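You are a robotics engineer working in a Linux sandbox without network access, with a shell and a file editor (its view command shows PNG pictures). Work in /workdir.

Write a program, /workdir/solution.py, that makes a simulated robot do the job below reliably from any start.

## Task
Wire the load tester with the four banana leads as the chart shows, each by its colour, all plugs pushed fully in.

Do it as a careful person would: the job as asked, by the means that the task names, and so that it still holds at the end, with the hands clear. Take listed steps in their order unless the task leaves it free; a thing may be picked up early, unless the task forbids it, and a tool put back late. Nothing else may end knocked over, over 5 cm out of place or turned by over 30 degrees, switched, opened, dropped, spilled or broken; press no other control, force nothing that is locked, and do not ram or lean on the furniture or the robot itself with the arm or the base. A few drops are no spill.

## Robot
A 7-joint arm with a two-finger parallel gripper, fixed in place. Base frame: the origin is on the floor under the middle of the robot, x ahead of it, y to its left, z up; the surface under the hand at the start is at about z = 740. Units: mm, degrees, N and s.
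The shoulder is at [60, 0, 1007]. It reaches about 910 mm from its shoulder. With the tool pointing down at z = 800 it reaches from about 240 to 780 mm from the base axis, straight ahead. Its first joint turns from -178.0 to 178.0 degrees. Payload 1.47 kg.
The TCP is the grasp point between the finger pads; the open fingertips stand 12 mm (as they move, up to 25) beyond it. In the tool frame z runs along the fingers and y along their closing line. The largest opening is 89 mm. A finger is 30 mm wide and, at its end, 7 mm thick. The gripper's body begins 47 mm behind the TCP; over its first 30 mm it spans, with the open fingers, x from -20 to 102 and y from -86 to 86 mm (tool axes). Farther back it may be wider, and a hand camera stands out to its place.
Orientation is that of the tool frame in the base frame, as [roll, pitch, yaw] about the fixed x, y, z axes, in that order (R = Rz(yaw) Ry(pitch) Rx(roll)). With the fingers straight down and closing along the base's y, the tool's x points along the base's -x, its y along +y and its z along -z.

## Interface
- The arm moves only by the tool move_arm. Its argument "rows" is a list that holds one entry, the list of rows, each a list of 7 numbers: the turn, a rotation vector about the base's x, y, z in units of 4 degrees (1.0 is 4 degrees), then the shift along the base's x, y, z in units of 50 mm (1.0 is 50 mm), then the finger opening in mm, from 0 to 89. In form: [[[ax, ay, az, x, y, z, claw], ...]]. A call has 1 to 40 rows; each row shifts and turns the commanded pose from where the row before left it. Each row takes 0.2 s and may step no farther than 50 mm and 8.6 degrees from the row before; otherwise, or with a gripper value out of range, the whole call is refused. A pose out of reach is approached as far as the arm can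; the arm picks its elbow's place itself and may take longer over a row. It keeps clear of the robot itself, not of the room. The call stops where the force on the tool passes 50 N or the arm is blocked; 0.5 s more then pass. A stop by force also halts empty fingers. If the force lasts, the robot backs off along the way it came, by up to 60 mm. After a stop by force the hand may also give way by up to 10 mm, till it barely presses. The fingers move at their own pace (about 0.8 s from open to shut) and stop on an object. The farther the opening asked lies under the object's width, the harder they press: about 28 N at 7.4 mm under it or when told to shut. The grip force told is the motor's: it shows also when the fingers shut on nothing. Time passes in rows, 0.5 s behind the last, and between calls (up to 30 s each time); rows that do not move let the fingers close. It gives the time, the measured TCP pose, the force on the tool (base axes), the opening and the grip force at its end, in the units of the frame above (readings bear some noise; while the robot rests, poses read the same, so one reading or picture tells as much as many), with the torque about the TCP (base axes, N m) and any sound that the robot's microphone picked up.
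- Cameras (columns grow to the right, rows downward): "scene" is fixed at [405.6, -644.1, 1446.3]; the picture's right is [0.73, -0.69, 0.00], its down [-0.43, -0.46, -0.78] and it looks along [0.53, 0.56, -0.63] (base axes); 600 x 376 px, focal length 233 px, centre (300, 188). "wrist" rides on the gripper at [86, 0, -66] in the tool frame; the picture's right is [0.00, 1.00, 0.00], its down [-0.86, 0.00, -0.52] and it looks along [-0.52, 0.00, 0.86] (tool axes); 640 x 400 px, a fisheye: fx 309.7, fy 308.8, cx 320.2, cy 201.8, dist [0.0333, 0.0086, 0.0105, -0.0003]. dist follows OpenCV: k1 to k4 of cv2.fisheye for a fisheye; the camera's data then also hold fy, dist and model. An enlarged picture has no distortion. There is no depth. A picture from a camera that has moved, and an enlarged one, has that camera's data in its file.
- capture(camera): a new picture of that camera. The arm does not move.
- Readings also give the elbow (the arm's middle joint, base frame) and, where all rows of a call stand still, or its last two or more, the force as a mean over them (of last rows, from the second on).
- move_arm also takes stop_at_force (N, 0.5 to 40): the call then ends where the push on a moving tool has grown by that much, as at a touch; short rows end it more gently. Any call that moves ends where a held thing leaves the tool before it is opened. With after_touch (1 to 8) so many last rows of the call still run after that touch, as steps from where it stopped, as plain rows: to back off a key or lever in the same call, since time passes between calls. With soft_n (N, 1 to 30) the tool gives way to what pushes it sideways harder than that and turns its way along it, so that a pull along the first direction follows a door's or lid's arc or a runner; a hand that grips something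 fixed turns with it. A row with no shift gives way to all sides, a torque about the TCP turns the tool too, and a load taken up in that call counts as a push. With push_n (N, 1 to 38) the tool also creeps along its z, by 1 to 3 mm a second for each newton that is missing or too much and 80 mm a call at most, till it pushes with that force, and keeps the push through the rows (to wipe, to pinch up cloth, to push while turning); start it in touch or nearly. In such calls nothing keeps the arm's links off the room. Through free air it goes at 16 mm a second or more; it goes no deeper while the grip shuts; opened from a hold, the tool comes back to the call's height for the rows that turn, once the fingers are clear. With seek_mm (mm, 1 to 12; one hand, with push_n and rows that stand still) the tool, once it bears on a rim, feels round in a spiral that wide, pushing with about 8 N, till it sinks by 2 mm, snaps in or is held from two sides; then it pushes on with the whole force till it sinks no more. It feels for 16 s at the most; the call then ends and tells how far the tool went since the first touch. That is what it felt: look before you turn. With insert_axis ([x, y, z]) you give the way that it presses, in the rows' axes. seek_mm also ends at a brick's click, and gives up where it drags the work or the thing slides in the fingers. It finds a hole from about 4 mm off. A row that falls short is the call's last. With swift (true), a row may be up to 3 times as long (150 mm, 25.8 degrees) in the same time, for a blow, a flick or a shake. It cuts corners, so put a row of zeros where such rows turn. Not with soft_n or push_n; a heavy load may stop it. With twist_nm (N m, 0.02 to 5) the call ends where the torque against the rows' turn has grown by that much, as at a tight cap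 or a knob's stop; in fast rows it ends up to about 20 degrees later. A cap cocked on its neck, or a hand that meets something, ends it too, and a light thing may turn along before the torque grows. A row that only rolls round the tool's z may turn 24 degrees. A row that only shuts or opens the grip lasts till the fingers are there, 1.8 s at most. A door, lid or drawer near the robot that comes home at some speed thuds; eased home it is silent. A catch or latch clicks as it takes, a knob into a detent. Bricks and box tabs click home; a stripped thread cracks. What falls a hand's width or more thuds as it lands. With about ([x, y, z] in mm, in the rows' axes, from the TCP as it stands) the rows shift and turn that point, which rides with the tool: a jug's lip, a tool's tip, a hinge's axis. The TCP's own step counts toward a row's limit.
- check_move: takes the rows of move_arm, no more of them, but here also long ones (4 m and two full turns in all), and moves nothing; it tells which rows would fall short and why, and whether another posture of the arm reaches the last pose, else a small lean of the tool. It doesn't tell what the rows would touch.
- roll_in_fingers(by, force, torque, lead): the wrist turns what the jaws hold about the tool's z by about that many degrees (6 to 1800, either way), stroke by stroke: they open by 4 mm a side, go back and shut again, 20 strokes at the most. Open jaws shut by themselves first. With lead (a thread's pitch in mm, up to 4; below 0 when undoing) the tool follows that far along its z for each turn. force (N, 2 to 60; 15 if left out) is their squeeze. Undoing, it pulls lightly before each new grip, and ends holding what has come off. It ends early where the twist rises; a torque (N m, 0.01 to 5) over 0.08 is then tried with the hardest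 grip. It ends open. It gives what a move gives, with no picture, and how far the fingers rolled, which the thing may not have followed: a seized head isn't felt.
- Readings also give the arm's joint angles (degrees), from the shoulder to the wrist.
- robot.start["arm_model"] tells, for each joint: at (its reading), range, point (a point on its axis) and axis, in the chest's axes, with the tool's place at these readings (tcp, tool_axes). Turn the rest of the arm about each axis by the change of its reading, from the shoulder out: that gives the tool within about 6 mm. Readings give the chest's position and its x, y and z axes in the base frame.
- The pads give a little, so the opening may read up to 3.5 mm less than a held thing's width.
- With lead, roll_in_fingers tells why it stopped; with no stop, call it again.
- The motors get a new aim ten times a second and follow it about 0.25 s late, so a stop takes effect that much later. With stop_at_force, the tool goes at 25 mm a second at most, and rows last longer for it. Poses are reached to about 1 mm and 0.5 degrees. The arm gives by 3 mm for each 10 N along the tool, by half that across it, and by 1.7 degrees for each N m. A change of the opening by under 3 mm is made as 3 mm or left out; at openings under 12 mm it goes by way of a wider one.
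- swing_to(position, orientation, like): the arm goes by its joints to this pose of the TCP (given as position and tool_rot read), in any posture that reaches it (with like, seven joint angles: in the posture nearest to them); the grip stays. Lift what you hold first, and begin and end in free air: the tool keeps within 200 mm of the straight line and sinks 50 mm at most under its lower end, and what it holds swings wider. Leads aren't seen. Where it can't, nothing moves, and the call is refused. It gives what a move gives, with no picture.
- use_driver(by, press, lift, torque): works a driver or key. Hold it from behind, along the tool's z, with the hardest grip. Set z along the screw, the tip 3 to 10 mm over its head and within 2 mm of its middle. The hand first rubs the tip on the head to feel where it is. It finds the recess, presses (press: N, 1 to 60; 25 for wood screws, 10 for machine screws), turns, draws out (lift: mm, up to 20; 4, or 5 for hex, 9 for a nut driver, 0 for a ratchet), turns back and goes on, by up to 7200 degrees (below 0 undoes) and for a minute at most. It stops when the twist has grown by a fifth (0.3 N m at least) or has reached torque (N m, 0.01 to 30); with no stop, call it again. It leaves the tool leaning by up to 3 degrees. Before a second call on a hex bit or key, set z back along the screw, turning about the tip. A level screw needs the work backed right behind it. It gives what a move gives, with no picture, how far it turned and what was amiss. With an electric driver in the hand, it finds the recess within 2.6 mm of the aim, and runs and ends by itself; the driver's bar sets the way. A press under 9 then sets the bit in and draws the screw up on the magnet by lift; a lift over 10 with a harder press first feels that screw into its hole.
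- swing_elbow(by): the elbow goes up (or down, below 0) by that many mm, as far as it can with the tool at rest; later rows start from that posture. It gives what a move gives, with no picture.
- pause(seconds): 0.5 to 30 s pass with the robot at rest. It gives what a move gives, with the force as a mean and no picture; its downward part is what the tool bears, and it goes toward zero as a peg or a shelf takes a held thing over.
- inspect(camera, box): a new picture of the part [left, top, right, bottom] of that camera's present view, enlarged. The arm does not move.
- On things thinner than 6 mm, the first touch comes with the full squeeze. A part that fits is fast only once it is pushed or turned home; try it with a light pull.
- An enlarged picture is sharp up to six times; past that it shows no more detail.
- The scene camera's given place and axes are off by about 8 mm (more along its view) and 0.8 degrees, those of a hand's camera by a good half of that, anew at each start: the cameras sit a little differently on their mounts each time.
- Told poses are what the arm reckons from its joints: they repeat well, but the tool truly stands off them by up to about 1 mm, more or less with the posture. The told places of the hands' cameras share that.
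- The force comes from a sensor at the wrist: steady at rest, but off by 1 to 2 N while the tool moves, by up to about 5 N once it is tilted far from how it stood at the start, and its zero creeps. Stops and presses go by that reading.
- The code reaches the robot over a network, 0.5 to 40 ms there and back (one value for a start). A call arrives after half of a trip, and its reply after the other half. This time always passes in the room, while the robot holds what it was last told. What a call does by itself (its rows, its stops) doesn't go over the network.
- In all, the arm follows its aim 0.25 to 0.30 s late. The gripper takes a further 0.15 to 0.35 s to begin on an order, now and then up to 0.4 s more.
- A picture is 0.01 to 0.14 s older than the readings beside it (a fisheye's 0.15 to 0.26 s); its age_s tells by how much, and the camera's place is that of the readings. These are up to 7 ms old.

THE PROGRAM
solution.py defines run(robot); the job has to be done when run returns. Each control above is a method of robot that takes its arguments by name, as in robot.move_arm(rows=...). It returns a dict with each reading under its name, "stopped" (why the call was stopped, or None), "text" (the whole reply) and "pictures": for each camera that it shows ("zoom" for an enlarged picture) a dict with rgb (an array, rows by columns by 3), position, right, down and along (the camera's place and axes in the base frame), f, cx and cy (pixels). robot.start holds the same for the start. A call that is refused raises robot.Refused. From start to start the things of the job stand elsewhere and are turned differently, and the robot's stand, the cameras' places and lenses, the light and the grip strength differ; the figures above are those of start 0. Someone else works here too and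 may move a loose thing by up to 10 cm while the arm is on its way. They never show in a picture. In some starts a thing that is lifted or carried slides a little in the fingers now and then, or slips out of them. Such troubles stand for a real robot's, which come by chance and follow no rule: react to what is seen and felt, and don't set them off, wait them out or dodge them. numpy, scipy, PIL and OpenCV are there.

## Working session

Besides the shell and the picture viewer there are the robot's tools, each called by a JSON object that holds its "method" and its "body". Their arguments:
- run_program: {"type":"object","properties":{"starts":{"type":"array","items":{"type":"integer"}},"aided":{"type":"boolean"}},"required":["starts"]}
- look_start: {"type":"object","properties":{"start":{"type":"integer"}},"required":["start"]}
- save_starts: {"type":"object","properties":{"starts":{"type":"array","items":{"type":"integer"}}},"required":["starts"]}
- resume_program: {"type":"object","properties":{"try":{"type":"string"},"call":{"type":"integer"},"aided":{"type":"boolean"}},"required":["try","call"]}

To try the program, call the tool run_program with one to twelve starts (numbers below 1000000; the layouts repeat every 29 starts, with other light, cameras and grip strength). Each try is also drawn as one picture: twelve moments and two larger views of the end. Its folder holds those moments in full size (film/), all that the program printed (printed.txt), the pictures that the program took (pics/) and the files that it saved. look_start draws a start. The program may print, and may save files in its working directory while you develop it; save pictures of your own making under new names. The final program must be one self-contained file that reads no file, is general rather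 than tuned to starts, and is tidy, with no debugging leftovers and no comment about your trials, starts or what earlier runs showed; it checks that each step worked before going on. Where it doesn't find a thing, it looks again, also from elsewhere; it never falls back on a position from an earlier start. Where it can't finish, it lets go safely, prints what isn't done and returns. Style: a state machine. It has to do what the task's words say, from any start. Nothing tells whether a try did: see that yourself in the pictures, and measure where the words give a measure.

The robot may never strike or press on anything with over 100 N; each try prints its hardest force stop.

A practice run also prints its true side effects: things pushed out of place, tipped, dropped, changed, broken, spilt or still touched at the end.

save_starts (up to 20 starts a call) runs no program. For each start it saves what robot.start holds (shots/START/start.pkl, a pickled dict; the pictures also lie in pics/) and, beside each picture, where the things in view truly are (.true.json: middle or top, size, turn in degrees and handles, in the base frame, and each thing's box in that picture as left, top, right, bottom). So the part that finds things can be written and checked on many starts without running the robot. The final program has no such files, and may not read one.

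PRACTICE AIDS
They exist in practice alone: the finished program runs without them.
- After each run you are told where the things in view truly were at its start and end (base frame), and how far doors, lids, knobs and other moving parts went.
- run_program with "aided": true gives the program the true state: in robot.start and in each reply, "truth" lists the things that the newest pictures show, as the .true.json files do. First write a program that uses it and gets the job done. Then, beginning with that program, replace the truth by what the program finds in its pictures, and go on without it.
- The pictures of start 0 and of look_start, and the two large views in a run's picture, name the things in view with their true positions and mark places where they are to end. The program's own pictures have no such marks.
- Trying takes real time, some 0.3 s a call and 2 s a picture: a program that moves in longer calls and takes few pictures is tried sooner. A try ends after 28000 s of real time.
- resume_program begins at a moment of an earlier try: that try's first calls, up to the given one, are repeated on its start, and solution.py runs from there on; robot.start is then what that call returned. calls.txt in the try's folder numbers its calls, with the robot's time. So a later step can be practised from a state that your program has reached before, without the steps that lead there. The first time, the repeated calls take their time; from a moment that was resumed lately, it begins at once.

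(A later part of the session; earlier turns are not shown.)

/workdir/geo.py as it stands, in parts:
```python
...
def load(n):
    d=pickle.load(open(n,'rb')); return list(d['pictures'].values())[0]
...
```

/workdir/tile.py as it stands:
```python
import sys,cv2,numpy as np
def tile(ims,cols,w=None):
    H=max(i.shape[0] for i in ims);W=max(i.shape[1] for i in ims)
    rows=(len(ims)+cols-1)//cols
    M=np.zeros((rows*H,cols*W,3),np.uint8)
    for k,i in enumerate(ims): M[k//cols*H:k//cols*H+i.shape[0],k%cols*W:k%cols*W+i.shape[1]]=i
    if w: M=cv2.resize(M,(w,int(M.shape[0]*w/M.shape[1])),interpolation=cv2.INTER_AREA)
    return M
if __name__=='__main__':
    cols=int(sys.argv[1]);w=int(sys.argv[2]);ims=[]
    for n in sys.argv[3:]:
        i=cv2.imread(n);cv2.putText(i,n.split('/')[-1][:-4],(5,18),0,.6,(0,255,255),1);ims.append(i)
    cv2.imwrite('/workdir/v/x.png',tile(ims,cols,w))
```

```bash
cd /workdir; cat solution.py | tail -n 140; cat runs/011_start0/printed.txt | tail -n 120; ls runs/011_start0
```

```text
import numpy as np, cv2, pickle, time
from scipy.spatial.transform import Rotation as Rot
from scipy.optimize import least_squares
Z=np.array([0,0,1.])
R0=np.diag([-1.,1,-1])
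def Rz(a): return Rot.from_euler('z',a,degrees=True).as_matrix()
def Ry(a): return Rot.from_euler('y',a,degrees=True).as_matrix()
def tool(head,tilt=0): return Rz(head)@Ry(-tilt)@R0
def rotvec(R): return np.degrees(Rot.from_matrix(R).as_rotvec())
class Kin:
    def __init__(s,start):
        m=start['arm_model']; s.at=np.array(m['at']); s.ax=np.array(m['axis']); s.ax/=np.linalg.norm(s.ax,axis=1)[:,None]
        c=np.array(start['chest position']); s.pt=np.array(m['point'])+c; s.tcp=np.array(m['tcp'])+c; s.R=np.array(m['tool_axes']).T; s.rng=np.array(m['range'])
    def fk(s,q):
        R=np.eye(3);t=np.zeros(3)
        Rs=Rot.from_rotvec(s.ax*np.radians(q-s.at)[:,None]).as_matrix()
        for i in range(7):
            t=t+R@(s.pt[i]-Rs[i]@s.pt[i]);R=R@Rs[i]
        return R@s.tcp+t,R@s.R
    def ik(s,p,R,side):
        az=np.degrees(np.arctan2(p[1],p[0]-60))
        q0=np.array([az,25,0,100,0,50,side*130.])
        lo,hi=s.rng[:,0]+5,s.rng[:,1]-5
        lo[3]=15
        def f(q):
            a,b=s.fk(q)
            return np.r_[a-p,300*Rot.from_matrix(b@R.T).as_rotvec(),0.01*q[2],.002*(q[6]-side*90)]
        r=least_squares(f,q0,bounds=(lo,hi),max_nfev=60)
        return r.x,np.linalg.norm(r.fun[:6])
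class Arm:
    def __init__(s,robot):
        s.r=robot; s.last=robot.start; s.grip=float(min(89,robot.start['grip_width'])); s.cp=s.p; s.cR=s.R; s.heard=''
    @property
    def p(s): return np.array(s.last['position'],float)
    @property
    def R(s): return Rot.from_euler('xyz',s.last['tool_rot'],degrees=True).as_matrix()
    @property
    def F(s): return np.array(s.last.get('mean force',s.last['force']),float)
    def go(s,p=None,R=None,grip=None,step=30,hold=0,quiet=False,**kw):
        p=s.cp if p is None else np.array(p,float); R=s.cR if R is None else R
        if grip is not None: s.grip=grip
        d=p-s.cp; w=rotvec(R@s.cR.T)
        n=int(max(1,np.ceil(np.linalg.norm(d)/step),np.ceil(np.linalg.norm(w)/8)))
        rows=[[*(w/n/4),*(d/n/50),s.grip]]*n+[[0]*6+[s.grip]]*hold
        rows=[[float(x) for x in r] for r in rows]
        s.last=s.r.move_arm(rows=[rows],**kw)
        s.cp,s.cR=p,R
        if s.last['stopped']: s.cp=s.p
        if 'push_n' in kw: s.cp,s.cR=s.p,s.R
        s.heard=[l for l in s.last['text'].split('\n') if l.startswith('heard')]
        if not quiet: print('go',p.round(1),'err',(s.p-p).round(1),rotvec(s.R@R.T).round(1),'F',s.last['force'],'w',s.last['grip_width'],(s.last['stopped'] or '')[:70],s.heard or '','J',s.last['joint angles'][2],s.last['joint angles'][6],'t',s.last['clock'])
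        return s.last
    def save(s,rep,name):
        pickle.dump({k:v for k,v in rep.items()}|{'arm':{k:v for k,v in s.last.items() if k!='pictures'}},open(name+'.pkl','wb'))
        for c,pic in rep['pictures'].items():
            cv2.imwrite(f'{name}.png',pic['rgb'][...,::-1])
        return rep
    def snap(s,name,cam='wrist'): return s.save(s.r.capture(camera=cam),name)
    def zoom(s,name,box,cam='wrist'): return s.save(s.r.inspect(camera=cam,box=box),name)
SV=[202.5,142.5,87.5,27.5,-27.5,-87.5,-142.5,-202.5]
def run(robot):
    a=Arm(robot);kin=Kin(robot.start)
    H=45;u=Rz(H)[:,0];v=Rz(H)[:,1];O=615*u-162.8*v+780*Z;B=np.array([u,v,Z])
    view=O-u*110+Z*190
    q,e=kin.ik(view,tool(H),1)
    a.last=robot.swing_to(position=[float(x) for x in view],orientation=[180.,0.,H-180.],like=[float(x) for x in q]);a.cp=view;a.cR=tool(H)
    print(a.last['text'])
    for n,(col,pick,sock) in enumerate((('red',max,1),('red',max,2),('yellow',min,7),('yellow',min,3),('blue',min,6),('blue',min,5),('black',max,0),('black',max,4))):
        a.go(view,tool(H),grip=89)
        T=a.snap(f'o{n}')['truth']
        print([(t['name'][:3],(B@(t['centre']-O)).round().tolist(),t['yaw']-90-H,t['tilt']) for t in T if 'banana plug' in t['name']])
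        t=pick([t for t in T if t['name']==col+' banana plug' and t['centre'][2]<770],key=lambda t:np.array(t['centre'])@v)
        P=np.array(t['centre']);h=H+(t['yaw']-90-H+90)%180-90;d=Rz(h)[:,0];tilt=6
        R=tool(h,tilt);G=P-9*d-R[:,2]*20
        print('=====',col,P,h,sock)
        a.go(G+Z*75,R,grip=22,hold=1)
        a.zoom(f'a{n}',[200,130,440,370])
        a.go(G+Z*8)
        a.go(G-Z*8,step=2,stop_at_force=3)
        a.go(a.p+Z*1.2)
        a.go(grip=0,hold=1)
        off=a.R.T@(P-a.p); off[1]=0
        a.go(a.cp+Z*55,step=15)
        S=O+v*SV[sock];R=tool(H,tilt);C=S-28*u-R@off
        a.go(C-25*u+Z*20,R,step=20)
        a.go(C-14*u,R,step=20)
        a.zoom(f'p{n}',[260,240,380,360])
        F0=a.go(C-3*u,R,step=5,hold=3)['mean force']
        a.go(C+5*u,R,step=1.5,stop_at_force=3)
        if (a.p-C)@u<2.5:
            a.go(hold=3,push_n=5,seek_mm=4,insert_axis=[float(x) for x in u])
            a.go(R=R)
        a.go(hold=3,quiet=True)
        for k in range(40):
            F=a.F-F0;Fl=F-u*(F@u)
            a.go(a.cp+u*1.5+0.3*Fl+Z*.3,Rot.from_rotvec(np.radians(.7*rotvec(R@a.R.T))).as_matrix()@a.cR,hold=2,quiet=True)
            print('   ',(B@(a.p-C)).round(1),(B@(a.F-F0)).round(1),a.heard or '')
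            if a.heard or (a.p-C)@u>21 or F@u<-36: break
        a.go(a.p+u*.5,R,hold=2)
        a.go(grip=20,hold=1)
        a.go(a.cp+Z*50-u*8)
    a.go(view,tool(H),grip=89)
    T=a.snap('o8')['truth']
    print([(t['name'][:3],(B@(t['centre']-O)).round().tolist(),t['yaw']-90-H,t['tilt']) for t in T if 'banana plug' in t['name']])
go [359.1 367.6 840.9] err [-0.9 -0.8  0.2] [0.2 0.1 0. ] F [0.1, -0.1, -0.4] w 21.4   J -22.2 167.3 t 156.3
go [359.1 367.6 773.9] err [-0.  -0.3  1.1] [ 0.2  0.1 -0.1] F [0.3, -0.2, 0.3] w 21.4   J -21.2 159.7 t 157.5
go [359.1 367.6 757.9] err [-0.9 -0.6  8.9] [ 0.2  0.1 -0.1] F [0.1, -0.4, 0.9] w 21.4 stopped in row 6: the force on the tool changed by as much as was aske  J -20.4 158.9 t 159.3
go [358.2 367.  768. ] err [ 0.  -0.1 -0.4] [ 0.2  0.1 -0.1] F [0.3, -0.4, 0.0] w 21.4   J -20.4 159.0 t 160.0
go [358.2 367.  768. ] err [-0.1 -0.1 -0.4] [ 0.2  0.1 -0.1] F [0.2, -0.5, 0.0] w 11.9   J -20.4 159.0 t 161.6
go [358.2 367.  823. ] err [ 0.4  0.1 -0.1] [ 0.2  0.1 -0.1] F [0.3, -0.2, 0.0] w 11.9   J -24.7 164.9 t 162.9
go [604.7 172.9 821.6] err [ 0.2 -0.1 -0.4] [0.1 0.1 0.1] F [0.3, -0.3, -0.2] w 11.9   J -28.8 135.0 t 166.7
go [612.4 180.7 801.6] err [ 0.3  0.8 -0.2] [0.1 0.1 0.1] F [0.2, -0.6, -0.1] w 11.9   J -27.2 134.6 t 167.7
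go [620.2 188.5 801.6] err [ 0.2  0.8 -0.1] [0.1 0.1 0.1] F [0.2, -0.4, 0.3] w 11.9   J -26.9 135.4 t 169.5
go [625.9 194.1 801.6] err [-1.  -0.1  0.1] [0.1 0.1 0.1] F [-0.6, 0.0, 0.3] w 11.9 stopped in row 6: the force on the tool changed by as much as was aske  J -26.7 135.8 t 171.4
    [4.4 0.6 0.2] [-2.1  0.9  0.8] 
    [5.9 0.8 0.4] [-2.8  0.8  0.2] 
    [7.3 1.2 0.1] [-3.1  1.  -0.4] 
    [ 8.5  1.3 -0. ] [-3.2  0.6 -0.3] 
    [9.6 0.9 0.2] [-3.1  0.2 -0.7] 
    [10.2  1.1  0.4] [-4.6 -0.2 -0.8] 
    [11.4  0.8  0.4] [-7.2  1.7  0.6] 
    [11.9  1.   0.1] [-7.3  0.5 -0.8] 
    [12.4  1.   0.3] [-10.2   1.1   0.3] 
    [13.9  1.   0.1] [-10.    1.3   0.7] 
    [14.4  1.3  0.1] [-10.2   0.6  -0.9] 
    [16.2  1.   0.1] [-9.8 -0.1 -0.5] ['heard: snap']
go [633.5 203.1 801.7] err [-0.4 -0.5  0. ] [-0.1  0.1 -0. ] F [-0.5, -0.6, -0.1] w 11.9   J -26.5 137.0 t 187.8
go [633.5 203.1 801.7] err [-0.4 -0.5  0. ] [-0.1  0.1 -0. ] F [0.4, -0.3, 0.0] w 19.5   J -26.5 137.0 t 189.2
go [627.8 197.4 851.7] err [ 0.3 -0.5 -0.1] [-0.1 -0.1 -0. ] F [0.2, -0.5, 0.0] w 19.5   J -29.0 138.7 t 190.3
go [472.2 242.  970. ] err [-0.4  0.3 -0.4] [-0.1 -0.1 -0.1] F [0.2, -0.4, 0.1] w 88.4   J -31.1 164.9 t 192.4
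[('blu', [-138.0, 168.0, -34.0], -278.0, 90), ('blu', [-11.0, -141.0, 0.0], 0.0, 90), ('red', [-12.0, 144.0, 0.0], 0.0, 90), ('red', [-11.0, 88.0, 0.0], 0.0, 90), ('bla', [-64.0, -16.0, -34.0], 7.0, 90), ('bla', [-59.0, -67.0, -34.0], 7.0, 90), ('yel', [-12.0, 28.0, 0.0], 0.0, 90), ('yel', [-13.0, -202.0, 0.0], 0.0, 90)]
===== blue [334. 341. 746.] 127.0 5
go [340.7 332.1 840.9] err [-0.4  0.3  0. ] [-0.  -0.1  0.1] F [0.5, -0.5, 0.1] w 22.1   J -18.8 92.2 t 195.6
go [340.7 332.1 773.9] err [1.6 1.3 2.8] [ 0.2 -0.2  0.1] F [0.8, 0.2, 5.4] w 22.1   J -19.5 84.1 t 196.8
go [340.7 332.1 757.9] err [ 2.   1.5 18.4] [ 0.3 -0.5  0. ] F [0.6, -0.5, 4.4] w 21.4 stopped in row 3: the force on the tool changed by as much as was aske  J -19.4 84.1 t 197.9
go [342.7 333.6 777.5] err [-1.4 -0.5 -0.1] [ 0.  -0.4  0.1] F [1.8, 0.4, 2.4] w 22.1   J -19.5 84.7 t 198.7
go [342.7 333.6 777.5] err [-0.5  0.3  1.2] [ 0.2 -0.3  0.2] F [4.4, 2.5, 2.6] w 6.9   J -19.4 84.4 t 200.6
go [342.7 333.6 832.5] err [-0.6 -0.6 -0.6] [ 0.1 -0.2  0.2] F [4.8, 3.6, -1.4] w 5.9   J -21.5 90.7 t 202.0
go [566.9 212.9 832.7] err [-62.5  30.8  -1.1] [ 0.1  0.2 22. ] F [0.1, 0.4, 0.1] w 0.0 stopped in row 10: the held thing left the tool; the commanded pose is  J -31.8 125.3 t 204.4
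go [574.7 220.7 812.7] err [ 0.2 -0.3 -0.4] [ 0.1  0.2 22.1] F [0.5, -0.5, 0.3] w 0.0   J -29.0 116.4 t 205.8
go [582.4 228.5 812.7] err [ 0.5 -0.2  0. ] [ 0.1  0.1 22.1] F [0.3, -0.3, 0.0] w 0.0   J -28.6 117.0 t 207.6
go [588.1 234.1 812.7] err [ 0.  -1.1  0.4] [ 0.1  0.1 22.1] F [0.4, -0.5, 0.1] w 0.0   J -28.4 117.4 t 209.4
    [ 6.5 -0.5  0.3] [ 0.  -0.  -0.1] 
    [ 7.7 -0.4  0.5] [-0.1  0.   0.2] 
    [ 8.7 -0.4  1.5] [ 0.2  0.  -0.1] 
    [10.8 -0.2  1.3] [-0.3  0.2 -0. ] 
    [12.1 -0.6  1.5] [-0.   0.2  0. ] 
    [12.9 -0.4  1.5] [-0.1  0.3 -0.2] 
    [15.2 -0.3  2.5] [ 0.   0.3 -0. ] 
    [16.5 -0.2  2.4] [0.  0.3 0.2] 
    [17.9 -0.1  2.3] [ 0.   0.4 -0. ] 
    [19.8 -0.   3.3] [ 0.2  0.1 -0.1] 
    [21.   0.1  3.4] [-0.1  0.2 -0. ] 
    [21.5 -0.7  3.1] [-2.5  0.2  1.1] 
go [600.7 245.7 815.8] err [-0.5 -2.  -0.1] [ 0.1  0.2 22.1] F [-1.0, -3.3, 0.7] w 0.0   J -27.4 118.6 t 226.4
go [600.7 245.7 815.8] err [-4.  -1.1 -0.9] [ 0.1  0.4 22.2] F [-8.0, -4.4, 2.2] w 19.1   J -27.4 118.7 t 228.0
go [595.  240.  865.8] err [ 0.1 -0.6  0.7] [ 0.1  0.2 22.1] F [0.0, -0.3, 0.2] w 20.1   J -29.7 120.9 t 229.1
go [472.2 242.  970. ] err [-1.3 -1.   0.5] [ 1.5  1.7 21.9] F [0.1, -0.6, 0.1] w 88.8   J -32.0 140.6 t 230.8
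[('blu', [-136.0, 169.0, -34.0], -276.0, 90), ('blu', [-11.0, -141.0, 0.0], 0.0, 90), ('red', [-12.0, 144.0, 0.0], -1.0, 90), ('red', [-11.0, 88.0, 0.0], 0.0, 90), ('bla', [-64.0, -16.0, -34.0], 7.0, 90), ('bla', [-59.0, -67.0, -34.0], 7.0, 90), ('yel', [-12.0, 28.0, 0.0], 0.0, 90), ('yel', [-13.0, -202.0, 0.0], 0.0, 90)]
===== black [516. 263. 746.] 52.0 0
go [509.2 254.3 840.9] err [-0.2 -1.  -0.2] [ 0.1  0.2 22. ] F [0.3, -0.5, 0.1] w 21.4   J -30.6 119.3 t 232.6
go [509.2 254.3 773.9] err [ 0.5 -0.9  0.9] [ 0.1  0.2 22. ] F [0.4, -0.5, 0.3] w 21.4   J -25.6 113.4 t 233.9
go [509.2 254.3 757.9] err [-0.4 -0.5  8.9] [ 0.1  0.2 22.1] F [0.1, -0.6, 0.9] w 21.4 stopped in row 6: the force on the tool changed by as much as was aske  J -24.9 112.8 t 235.5
go [508.8 253.8 768. ] err [-0.2  0.1 -0.3] [ 0.   0.1 22.1] F [0.4, -0.4, 0.2] w 21.4   J -25.0 112.9 t 236.3
go [508.8 253.8 768. ] err [-0.2  0.2 -0.1] [ 0.2  0.1 22. ] F [0.5, 0.3, 0.7] w 11.9   J -25.0 112.9 t 237.6
go [508.8 253.8 823. ] err [-0.4  0.   0. ] [ 0.   0.1 22.1] F [0.2, -0.2, -0.1] w 11.9   J -29.0 118.0 t 239.0
go [361.8 417.9 821.9] err [-0.1  0.4  0.4] [ 0.1  0.  21.9] F [1.1, -0.5, 0.3] w 11.9   J -24.7 155.6 t 241.9
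go [369.6 425.7 801.9] err [-0.4  0.4 -0.4] [ 0.1  0.1 22. ] F [0.4, -0.6, 0.2] w 11.9   J -22.9 153.5 t 242.9
go [377.3 433.5 801.9] err [-0.7  0.8 -0. ] [ 0.1  0.1 22. ] F [0.6, -0.6, 0.2] w 11.9   J -22.6 153.2 t 244.7
go [383.  439.1 801.9] err [-3.7 -2.7 -0.7] [ 0.1  0.1 22. ] F [-0.2, -0.9, 0.4] w 11.9 stopped in row 6: the force on the tool changed by as much as was aske  J -22.5 153.0 t 246.5
go [379.3 436.4 801.2] err [ 1.  -0.3 -0.3] [-0.2  0.3 22.3] F [-5.1, -4.6, 2.1] w 11.9   J -22.0 153.0 t 263.6
go [380.3 436.1 800.9] err [-3.1 -0.6 -1. ] [-0.3  0.6  0.2] F [-8.3, -5.9, 1.4] w 11.9   J -27.4 175.7 t 264.9
    [-1.7  1.8 -2.1] [-14.2   1.6   2.9] 
    [-1.8  2.  -2.2] [-14.4   1.7   0.6] 
    [-1.7  1.9 -2.1] [-19.2   1.4   3. ] 
    [-1.8  1.9 -2.3] [-21.2   0.2   0.7] 
    [-1.8  1.9 -2.2] [-23.6   0.1   2. ] 
    [-1.7  2.1 -2.4] [-26.5   0.2   1.9] 
    [-1.4  2.1 -2.5] [-27.6   0.1   1.2] 
    [-0.4  1.8 -2.6] [-28.    0.2  -0.2] 
    [ 1.1  1.9 -2.7] [-28.4   0.1   0.1] 
    [ 1.8  1.9 -2.5] [-29.2  -0.2  -0.6] 
    [ 2.6  1.5 -2.8] [-30.4   0.3  -0.3] 
    [ 3.6  1.9 -2.6] [-31.5   0.2   0.1] 
    [ 4.8  1.9 -2.6] [-32.6   0.    0.2] 
    [20.2  1.1  4.3] [-8.9 -0.1 -1.9] 
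    [20.8  1.2  4.4] [-9.3 -0.1 -1. ] 
    [21.2  1.2  4.2] [-11.7  -0.4  -0.1] 
go [394.  451.8 806.1] err [-0.2 -0.5  0. ] [0.1 0.3 0. ] F [-4.9, -4.8, 0.9] w 11.6   J -35.3 170.8 t 285.9
go [394.  451.8 806.1] err [-0.2 -0.5  0.1] [0.1 0.1 0. ] F [0.1, -0.5, 0.3] w 19.5   J -35.3 170.8 t 287.7
go [388.3 446.1 856.1] err [2.4 1.3 0.6] [ 0.6 -0.1 -0.5] F [0.3, -0.2, -0.1] w 19.5   J -39.4 174.8 t 288.8
go [472.2 242.  970. ] err [2.2 0.5 1. ] [ 0.6 -0.3 -0.3] F [0.4, -0.1, 0.0] w 88.8   J -51.4 163.6 t 291.1
[('blu', [-135.0, 162.0, -34.0], -278.0, 90), ('blu', [-11.0, -141.0, 0.0], 0.0, 90), ('red', [-12.0, 144.0, 0.0], 0.0, 90), ('red', [-11.0, 88.0, 0.0], 0.0, 90), ('bla', [-20.0, 202.0, 1.0], 2.0, 88), ('bla', [-37.0, -68.0, -34.0], -33.0, 90), ('yel', [-12.0, 28.0, 0.0], 0.0, 90), ('yel', [-13.0, -202.0, 0.0], 0.0, 90)]
===== black [572. 245. 746.] 12.0 4
go [561.2 242.7 840.9] err [ 2.  -0.2  1.2] [ 0.  -0.2 -0.2] F [0.6, 0.0, -0.1] w 22.1   J -48.0 174.4 t 293.1
go [561.2 242.7 773.9] err [ 2.4 -0.1  0.9] [ 0.  -0.2 -0.2] F [0.1, -0.1, -0.2] w 22.1   J -41.2 169.9 t 294.4
go [561.2 242.7 757.9] err [1.8 0.9 8.8] [ 0.  -0.2 -0.2] F [0.1, -0.3, 0.5] w 22.1 stopped in row 6: the force on the tool changed by as much as was aske  J -40.3 169.5 t 296.2
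go [563.  243.6 767.9] err [ 0.  -0.3 -0.2] [ 0.  -0.2 -0.1] F [0.1, -0.3, 0.1] w 22.1   J -40.4 169.5 t 296.9
go [563.  243.6 767.9] err [ 0.  -0.3 -0.2] [ 0.  -0.2 -0.1] F [0.0, -0.4, 0.0] w 11.6   J -40.4 169.5 t 298.5
go [563.  243.6 822.9] err [ 0.4 -0.4 -0. ] [ 0.  -0.2 -0.2] F [0.5, 0.0, -0.3] w 11.6   J -45.9 173.2 t 299.9
go [525.5 256.4 821.7] err [ 0.1 -0.   0.9] [ 0.4 -0.1 -0.2] F [0.1, -0.1, -0.3] w 11.9   J -39.1 144.0 t 301.4
go [533.3 264.2 801.7] err [ 0.7  0.4 -0.4] [ 0.1 -0.1 -0.1] F [0.5, 0.0, -0.2] w 11.9   J -36.5 142.6 t 302.4
go [541.1 272.  801.7] err [0.1 0.4 0.2] [ 0.3 -0.1 -0.2] F [0.5, -0.3, 0.0] w 11.6   J -36.0 143.0 t 304.2
go [546.7 277.6 801.7] err [-1.5 -0.2 -0. ] [ 0.4 -0.1  0. ] F [-0.8, 1.8, -0.5] w 11.6 stopped in row 6: the force on the tool changed by as much as was aske  J -35.6 143.1 t 306.2
    [4.2 1.  0.1] [-1.7  1.8  0.3] 
    [5.4 1.2 0.6] [-3.2  0.8 -0.1] 
    [6.  1.1 0.4] [-4.6  1.2  0.2] 
    [6.9 1.1 0.2] [-5.7  1.4  0.7] 
    [8.  0.9 0.5] [-4.9  0.3 -0.7] 
    [10.3  0.9  0.2] [-4.9  0.4 -1.2] 
    [11.   0.9  0.3] [-5.3  0.5 -0.9] 
    [11.5  1.2  0.5] [-8.3  0.9  0.3] 
    [11.9  1.1  0.4] [-10.7   0.8   1.2] 
    [12.5  1.2  0.6] [-12.1   0.7   0.7] 
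    [12.9  1.1  0.4] [-14.1   0.6   1.4] 
    [13.2  1.1  0.2] [-15.5   0.6   0.7] 
    [14.8  1.1  0.3] [-15.1   0.2   0.1] 
    [15.9  1.1  0.3] [-15.   -0.1  -1.1] 
    [17.3  0.9  0.1] [-15.8   0.3  -0.8] ['heard: snap']
go [555.2 287.4 801.8] err [-0.4 -0.6 -0.2] [ 0.3 -0.1  0. ] F [-1.8, 0.8, 0.0] w 11.6   J -34.9 143.8 t 326.1
go [555.2 287.4 801.8] err [ 0.6 -1.4  0.5] [ 0.3 -0.1 -0.5] F [0.6, 0.1, -0.2] w 19.5   J -35.0 144.2 t 327.4
go [549.5 281.7 851.8] err [ 0.1 -0.8 -0.2] [ 0.3 -0.1 -0.5] F [0.4, -0.1, -0.2] w 19.5   J -38.8 147.4 t 328.6
go [472.2 242.  970. ] err [ 0.3 -0.7 -1.4] [ 0.2 -0.4 -0.2] F [0.3, 0.4, -0.5] w 88.4   J -46.2 164.4 t 330.1
[('blu', [-135.0, 162.0, -34.0], -278.0, 90), ('blu', [-11.0, -141.0, 0.0], 0.0, 90), ('red', [-12.0, 144.0, 0.0], 0.0, 90), ('red', [-11.0, 88.0, 0.0], 0.0, 90), ('bla', [-20.0, 202.0, 1.0], 2.0, 89), ('bla', [-11.0, -27.0, 0.0], 0.0, 90), ('yel', [-12.0, 28.0, 0.0], 0.0, 90), ('yel', [-13.0, -202.0, 0.0], 0.0, 90)]
a0.pkl
a0.png
a1.pkl
a1.png
a2.pkl
a2.png
a3.pkl
a3.png
a4.pkl
a4.png
a5.pkl
a5.png
a6.pkl
a6.png
a7.pkl
a7.png
calls.txt
film
film.png
o0.pkl
o0.png
o1.pkl
o1.png
o2.pkl
o2.png
o3.pkl
o3.png
o4.pkl
o4.png
o5.pkl
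o5.png
o6.pkl
o6.png
o7.pkl
o7.png
o8.pkl
o8.png
p0.pkl
p0.png
p1.pkl
p1.png
p2.pkl
p2.png
p3.pkl
p3.png
p4.pkl
p4.png
p5.pkl
p5.png
p6.pkl
p6.png
p7.pkl
p7.png
pics
printed.txt
solution.py
```

```bash
cd /workdir; python3 tile.py 4 1800 runs/011_start0/p[0-7].png; cp v/x.png v/p.png; python3 tile.py 4 1800 runs/011_start0/a[0-7].png; cp v/x.png v/a.png; ls runs/004_start0 runs/005_start0
```

```text
runs/004_start0:
a.pkl
a_wrist.png
b.pkl
b1.pkl
b1_zoom.png
b2.pkl
b2_zoom.png
b_wrist.png
c.pkl
c1.pkl
c1_zoom.png
c2.pkl
c2_zoom.png
c_wrist.png
calls.txt
film
film.png
pics
printed.txt
s.pkl
s_zoom.png
solution.py

runs/005_start0:
calls.txt
down.pkl
down_wrist.png
film
film.png
grip.pkl
grip_wrist.png
held.pkl
held_zoom.png
lift.pkl
lift_wrist.png
open26.pkl
open26_wrist.png
pics
pre.pkl
pre1.pkl
pre1_zoom.png
pre2.pkl
pre2_zoom.png
pre_wrist.png
printed.txt
s.pkl
s_zoom.png
side.pkl
side_zoom.png
solution.py
top.pkl
top_zoom.png
touch.pkl
touch_wrist.png
```

View /workdir/v/p.png

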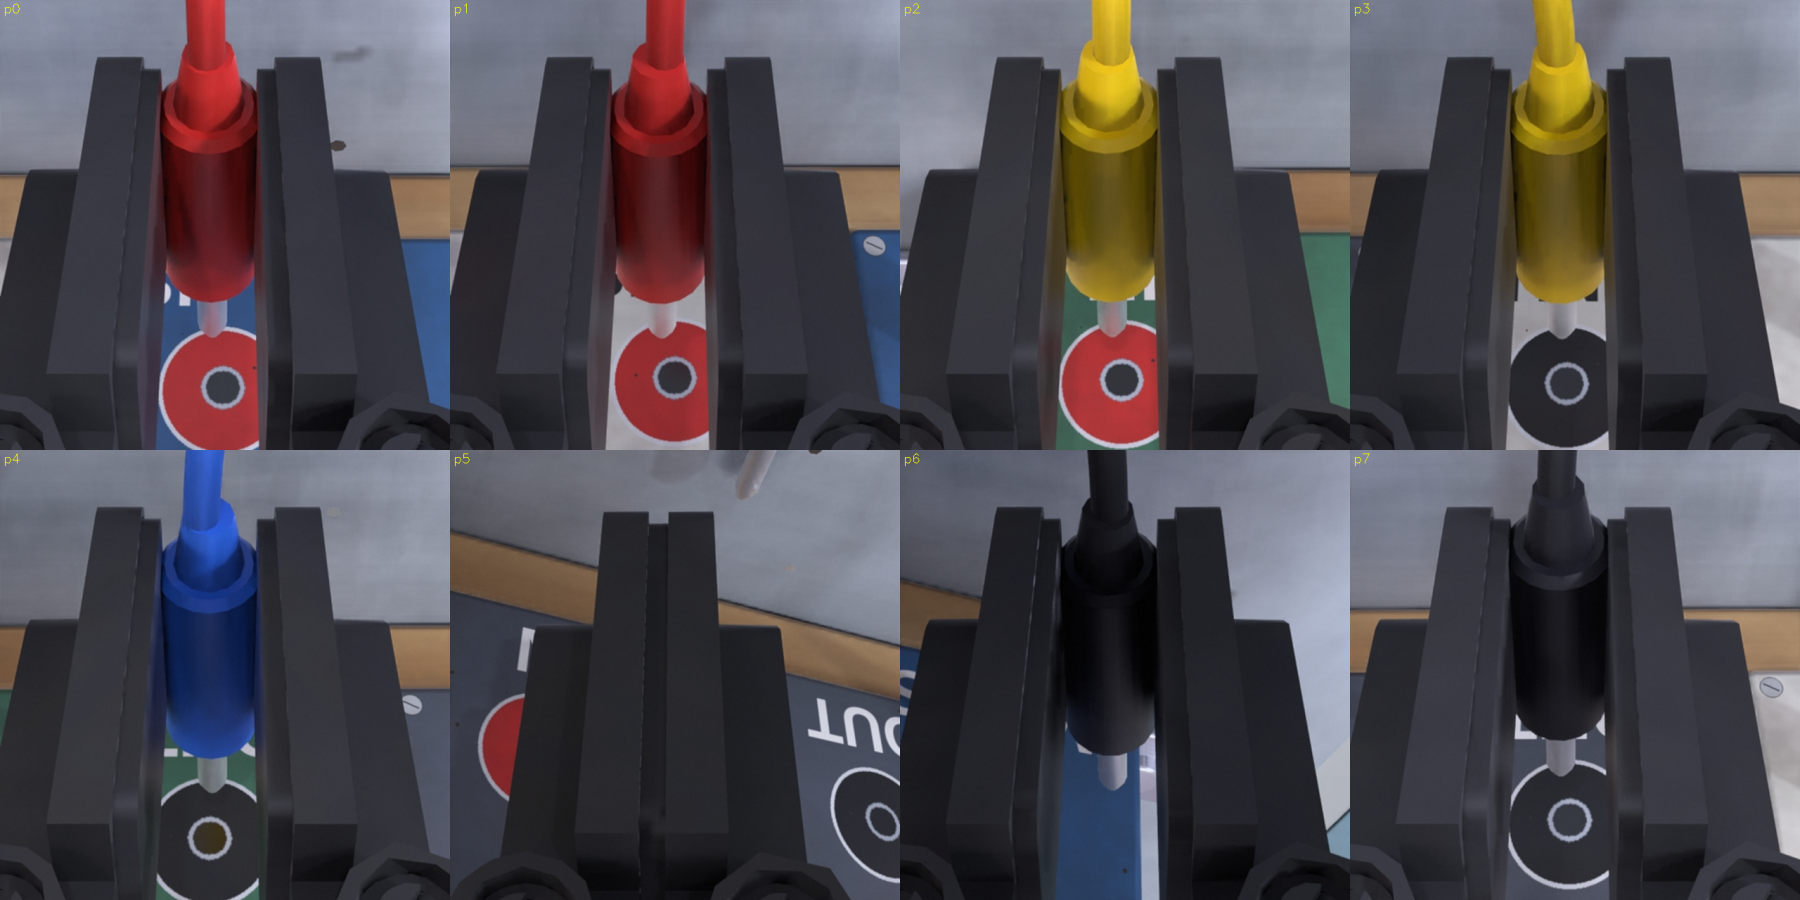

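View /workdir/v/a.png

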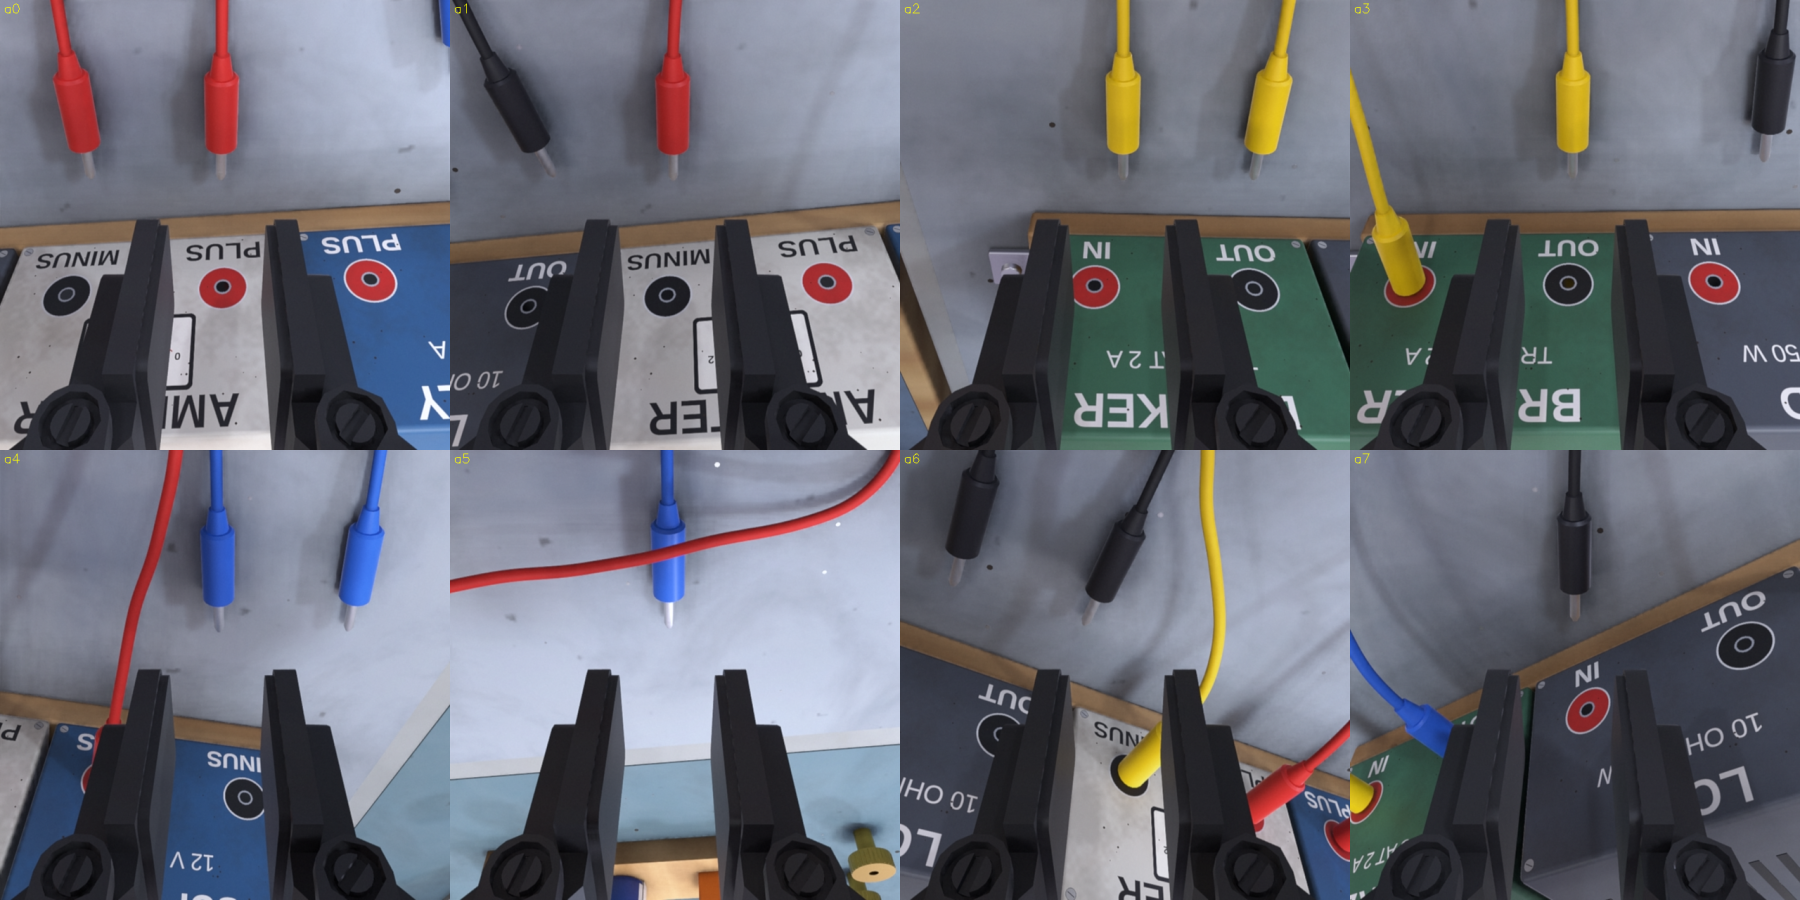

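View /workdir/runs/011_start0/o0.png

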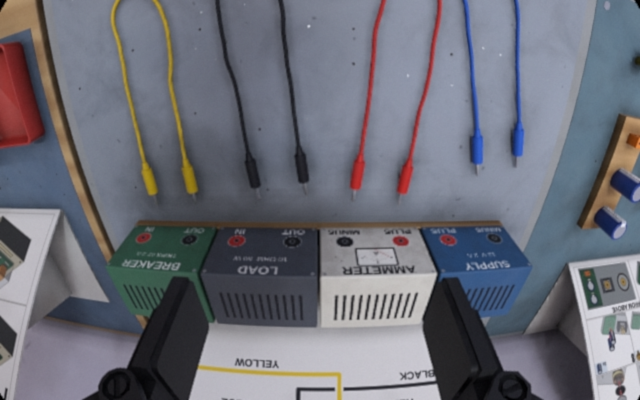

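```bash
cd /workdir; ls shots/0/pics; python3 - <<'E'
import pickle,json,glob,numpy as np,cv2
from geo import *
from tile import tile
T=json.load(open('testers.json'))
ims=[]
for s in range(19):
    x,y,h=T[str(s)];h=round(h/45)*45
    u=np.array([np.cos(np.radians(h)),np.sin(np.radians(h)),0]);v=np.array([-u[1],u[0],0])
    seen={}
    for f in glob.glob(f'shots/{s}/pics/*.true.json'):
        J=json.load(open(f))
        J=J if isinstance(J,list) else J.get('things',J)
        for t in J:
            if 'banana plug' in t['name']: seen[tuple(t['centre'])]=t
    L=sorted([(round((np.array(t['centre'])-[x,y,0])@v),round((np.array(t['centre'])-[x,y,0])@u),t['name'][:3],round((t['yaw']-90-h+90)%180-90),t['centre'][2]) for t in seen.values()],reverse=True)
    print(s,(round(x),round(y),h),' '.join(f'{c}({a},{b},{d}{"" if z==746 else ",z%d"%z})' for a,b,c,d,z in L))
    d=pickle.load(open(f'shots/{s}/start.pkl','rb'));ims.append(d['pictures']['wrist']['rgb'][...,::-1].copy())
cv2.imwrite('v/x.png',tile(ims,5,2000))
E
```

```text
000_scene.json
000_scene.png
000_scene.true.json
000_wrist.json
000_wrist.png
000_wrist.true.json
0 (546, 316, 45) blu(222,-96,13) blu(171,-85,13) red(92,-47,-5) red(40,-52,-5) bla(-16,-59,7) bla(-67,-53,7) yel(-141,-47,2) yel(-193,-46,2)
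1 (624, 244, 45) blu(204,-92,23) blu(156,-72,23) red(57,-97,16) red(8,-81,16) bla(-63,-67,8) bla(-114,-60,8) yel(-192,-49,4) yel(-244,-46,4)
2 (270, 562, 90) blu(186,-122,-27) blu(140,-146,-27) red(118,-44,-4) red(66,-48,-4) bla(-10,-67,1) bla(-62,-66,1) yel(-205,-45,4) yel(-256,-41,4)
3 (534, 304, 45) blu(194,-59,22) blu(148,-33,17) red(44,-47,-11) red(1,-58,-14) bla(-42,-33,-17) bla(-91,-49,-17) yel(-149,-50,-13) yel(-201,-62,-13)
4 (546, -158, 0) blu(220,-52,32) blu(180,-49,6,z747) red(56,-78,-21) red(11,-102,-26) bla(-57,-49,7) bla(-109,-42,7) yel(-179,-55,-8) yel(-230,-62,-8)
5 (552, -146, 0) blu(183,-87,21) blu(128,-90,13) red(70,-49,-17) red(22,-67,-7) bla(-74,-72,-2) bla(-126,-74,-2) yel(-166,-95,12) yel(-217,-84,12)
6 (570, 346, 45) blu(194,-45,-6) blu(143,-49,-6) red(64,-67,11) red(13,-57,11) bla(-30,-35,4) bla(-82,-33,4) yel(-136,-107,-20) yel(-180,-128,-27)
7 (618, 316, 45) blu(199,-128,13) blu(148,-116,13) red(83,-74,1) red(31,-74,1) bla(-41,-52,-6) bla(-93,-57,-6) yel(-157,-123,-21) yel(-206,-142,-21)
8 (618, 322, 45) blu(170,-170,27) blu(124,-146,27) red(112,-52,-7) red(61,-58,-7) bla(-60,-62,0) bla(-112,-62,0) yel(-149,-76,-5)
9 (612, 316, 45) blu(154,-165,3) red(110,-74,1) blu(97,-163,-1) red(54,-57,0) bla(-12,-63,4) bla(-64,-59,4) yel(-148,-62,-18) yel(-197,-78,-18)
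10 (576, 352, 45) blu(175,-80,-18) blu(125,-97,-18) red(59,-95,-31) red(15,-121,-31) bla(-54,-106,-1) bla(-63,-78,12) yel(-142,-90,-27) yel(-192,-122,-20)
11 (498, 346, 45) blu(199,-124,27) blu(152,-101,27) red(52,-36,6) red(1,-30,6) bla(-46,-74,-10) bla(-97,-83,-10) yel(-196,-76,12) yel(-247,-64,12)
12 (540, 316, 45) blu(233,-66,-16) blu(184,-81,-16) red(67,-83,-13) red(28,-102,-9) bla(-28,-95,-26) bla(-76,-115,-26) yel(-124,-100,11) yel(-175,-91,11)
13 (522, 364, 45) blu(233,-88,18) blu(182,-72,17) red(69,-76,-19) red(20,-81,-23) bla(-59,-91,-2) bla(-110,-93,-2) yel(-207,-62,2) yel(-259,-59,2)
14 (576, 280, 45) blu(181,-42,-8) blu(129,-49,-8) red(58,-96,3) red(6,-94,3) bla(-67,-69,1) bla(-120,-67,1) yel(-164,-95,5)
15 (576, 352, 45) blu(230,-49,-10) blu(178,-58,-10) red(110,-65,-28) red(64,-90,-28) bla(-33,-95,21) bla(-81,-76,21) yel(-197,-37,-8) yel(-248,-45,-8)
16 (636, 268, 45) blu(207,-43,21) blu(158,-24,21) red(50,-62,7) red(-1,-55,7) bla(-56,-30,7) bla(-107,-24,7) yel(-203,-57,24) yel(-250,-35,24)
17 (552, -260, 0) blu(185,-51,-2) blu(133,-53,-2) red(61,-55,16) red(10,-45,15) bla(-67,-109,25) bla(-115,-96,-8,z747) yel(-143,-82,26) yel(-190,-59,26)
18 (570, 418, 45) blu(214,-65,26) blu(167,-40,22) red(116,-28,-2) red(66,-40,-2) bla(-14,-91,-19) bla(-63,-107,-19) yel(-178,-52,6) yel(-231,-47,6)
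```

View /workdir/v/x.png

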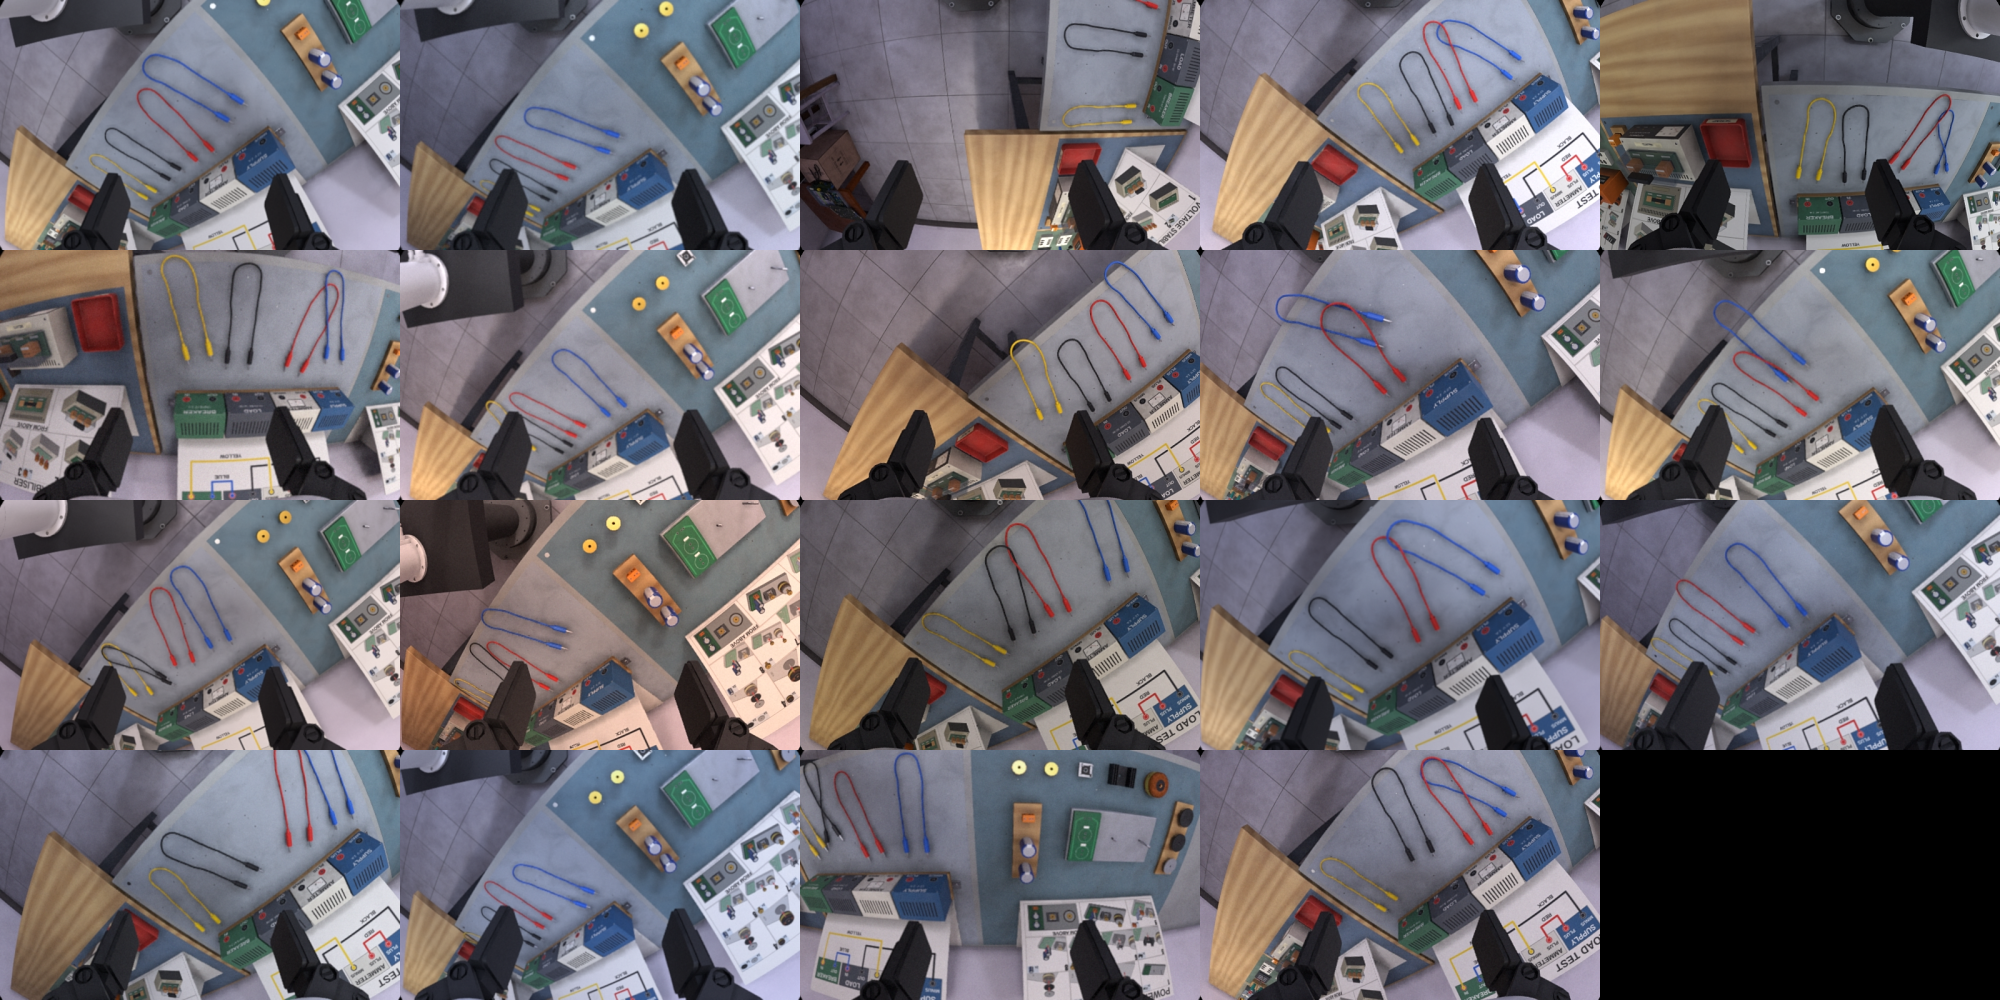

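```bash
cd /workdir; ls runs/011_start0/pics | head -8; cat runs/011_start0/pics/001*.json | head -c 900; echo; python3 - <<'E'
import json
for f in ['shots/2/pics/000_wrist.true.json']:
    J=json.load(open(f));J=J if isinstance(J,list) else J.get('things',J)
    for t in J: print({k:v for k,v in t.items() if k in('name','centre','top','size')})
E
ls runs/011_start0/film
```

```text
000_scene.json
000_scene.png
000_wrist.json
000_wrist.png
004_wrist.json
004_wrist.png
006_zoom.json
006_zoom.png

{'name': 'blue banana lead', 'centre': [51.0, 319.0, 743.0]}
{'name': 'blue banana plug', 'centre': [84.0, 440.0, 746.0], 'size': [12.0, 12.0, 56.0]}
{'name': 'blue banana plug', 'centre': [130.0, 416.0, 746.0], 'size': [12.0, 12.0, 56.0]}
{'name': 'red banana lead', 'centre': [170.0, 394.0, 743.0]}
{'name': 'red banana plug', 'centre': [152.0, 518.0, 746.0], 'size': [12.0, 12.0, 56.0]}
{'name': 'red banana plug', 'centre': [204.0, 514.0, 746.0], 'size': [12.0, 12.0, 56.0]}
{'name': 'black banana lead', 'centre': [308.0, 373.0, 743.0]}
{'name': 'black banana plug', 'centre': [280.0, 495.0, 746.0], 'size': [12.0, 12.0, 56.0]}
{'name': 'black banana plug', 'centre': [332.0, 496.0, 746.0], 'size': [12.0, 12.0, 56.0]}
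{'name': 'yellow banana lead', 'centre': [510.0, 397.0, 743.0]}
{'name': 'yellow banana plug', 'centre': [475.0, 517.0, 746.0], 'size': [12.0, 12.0, 56.0]}
{'name': 'yellow banana plug', 'centre': [526.0, 521.0, 746.0], 'size': [12.0, 12.0, 56.0]}
00_0s.png
01_24s.png
02_41s.png
03_64s.png
04_82s.png
05_104s.png
06_124s.png
07_156s.png
08_187s.png
09_231s.png
10_278s.png
11_330s.pngcat: 'runs/011_start0/pics/001*.json': No such file or directory
```

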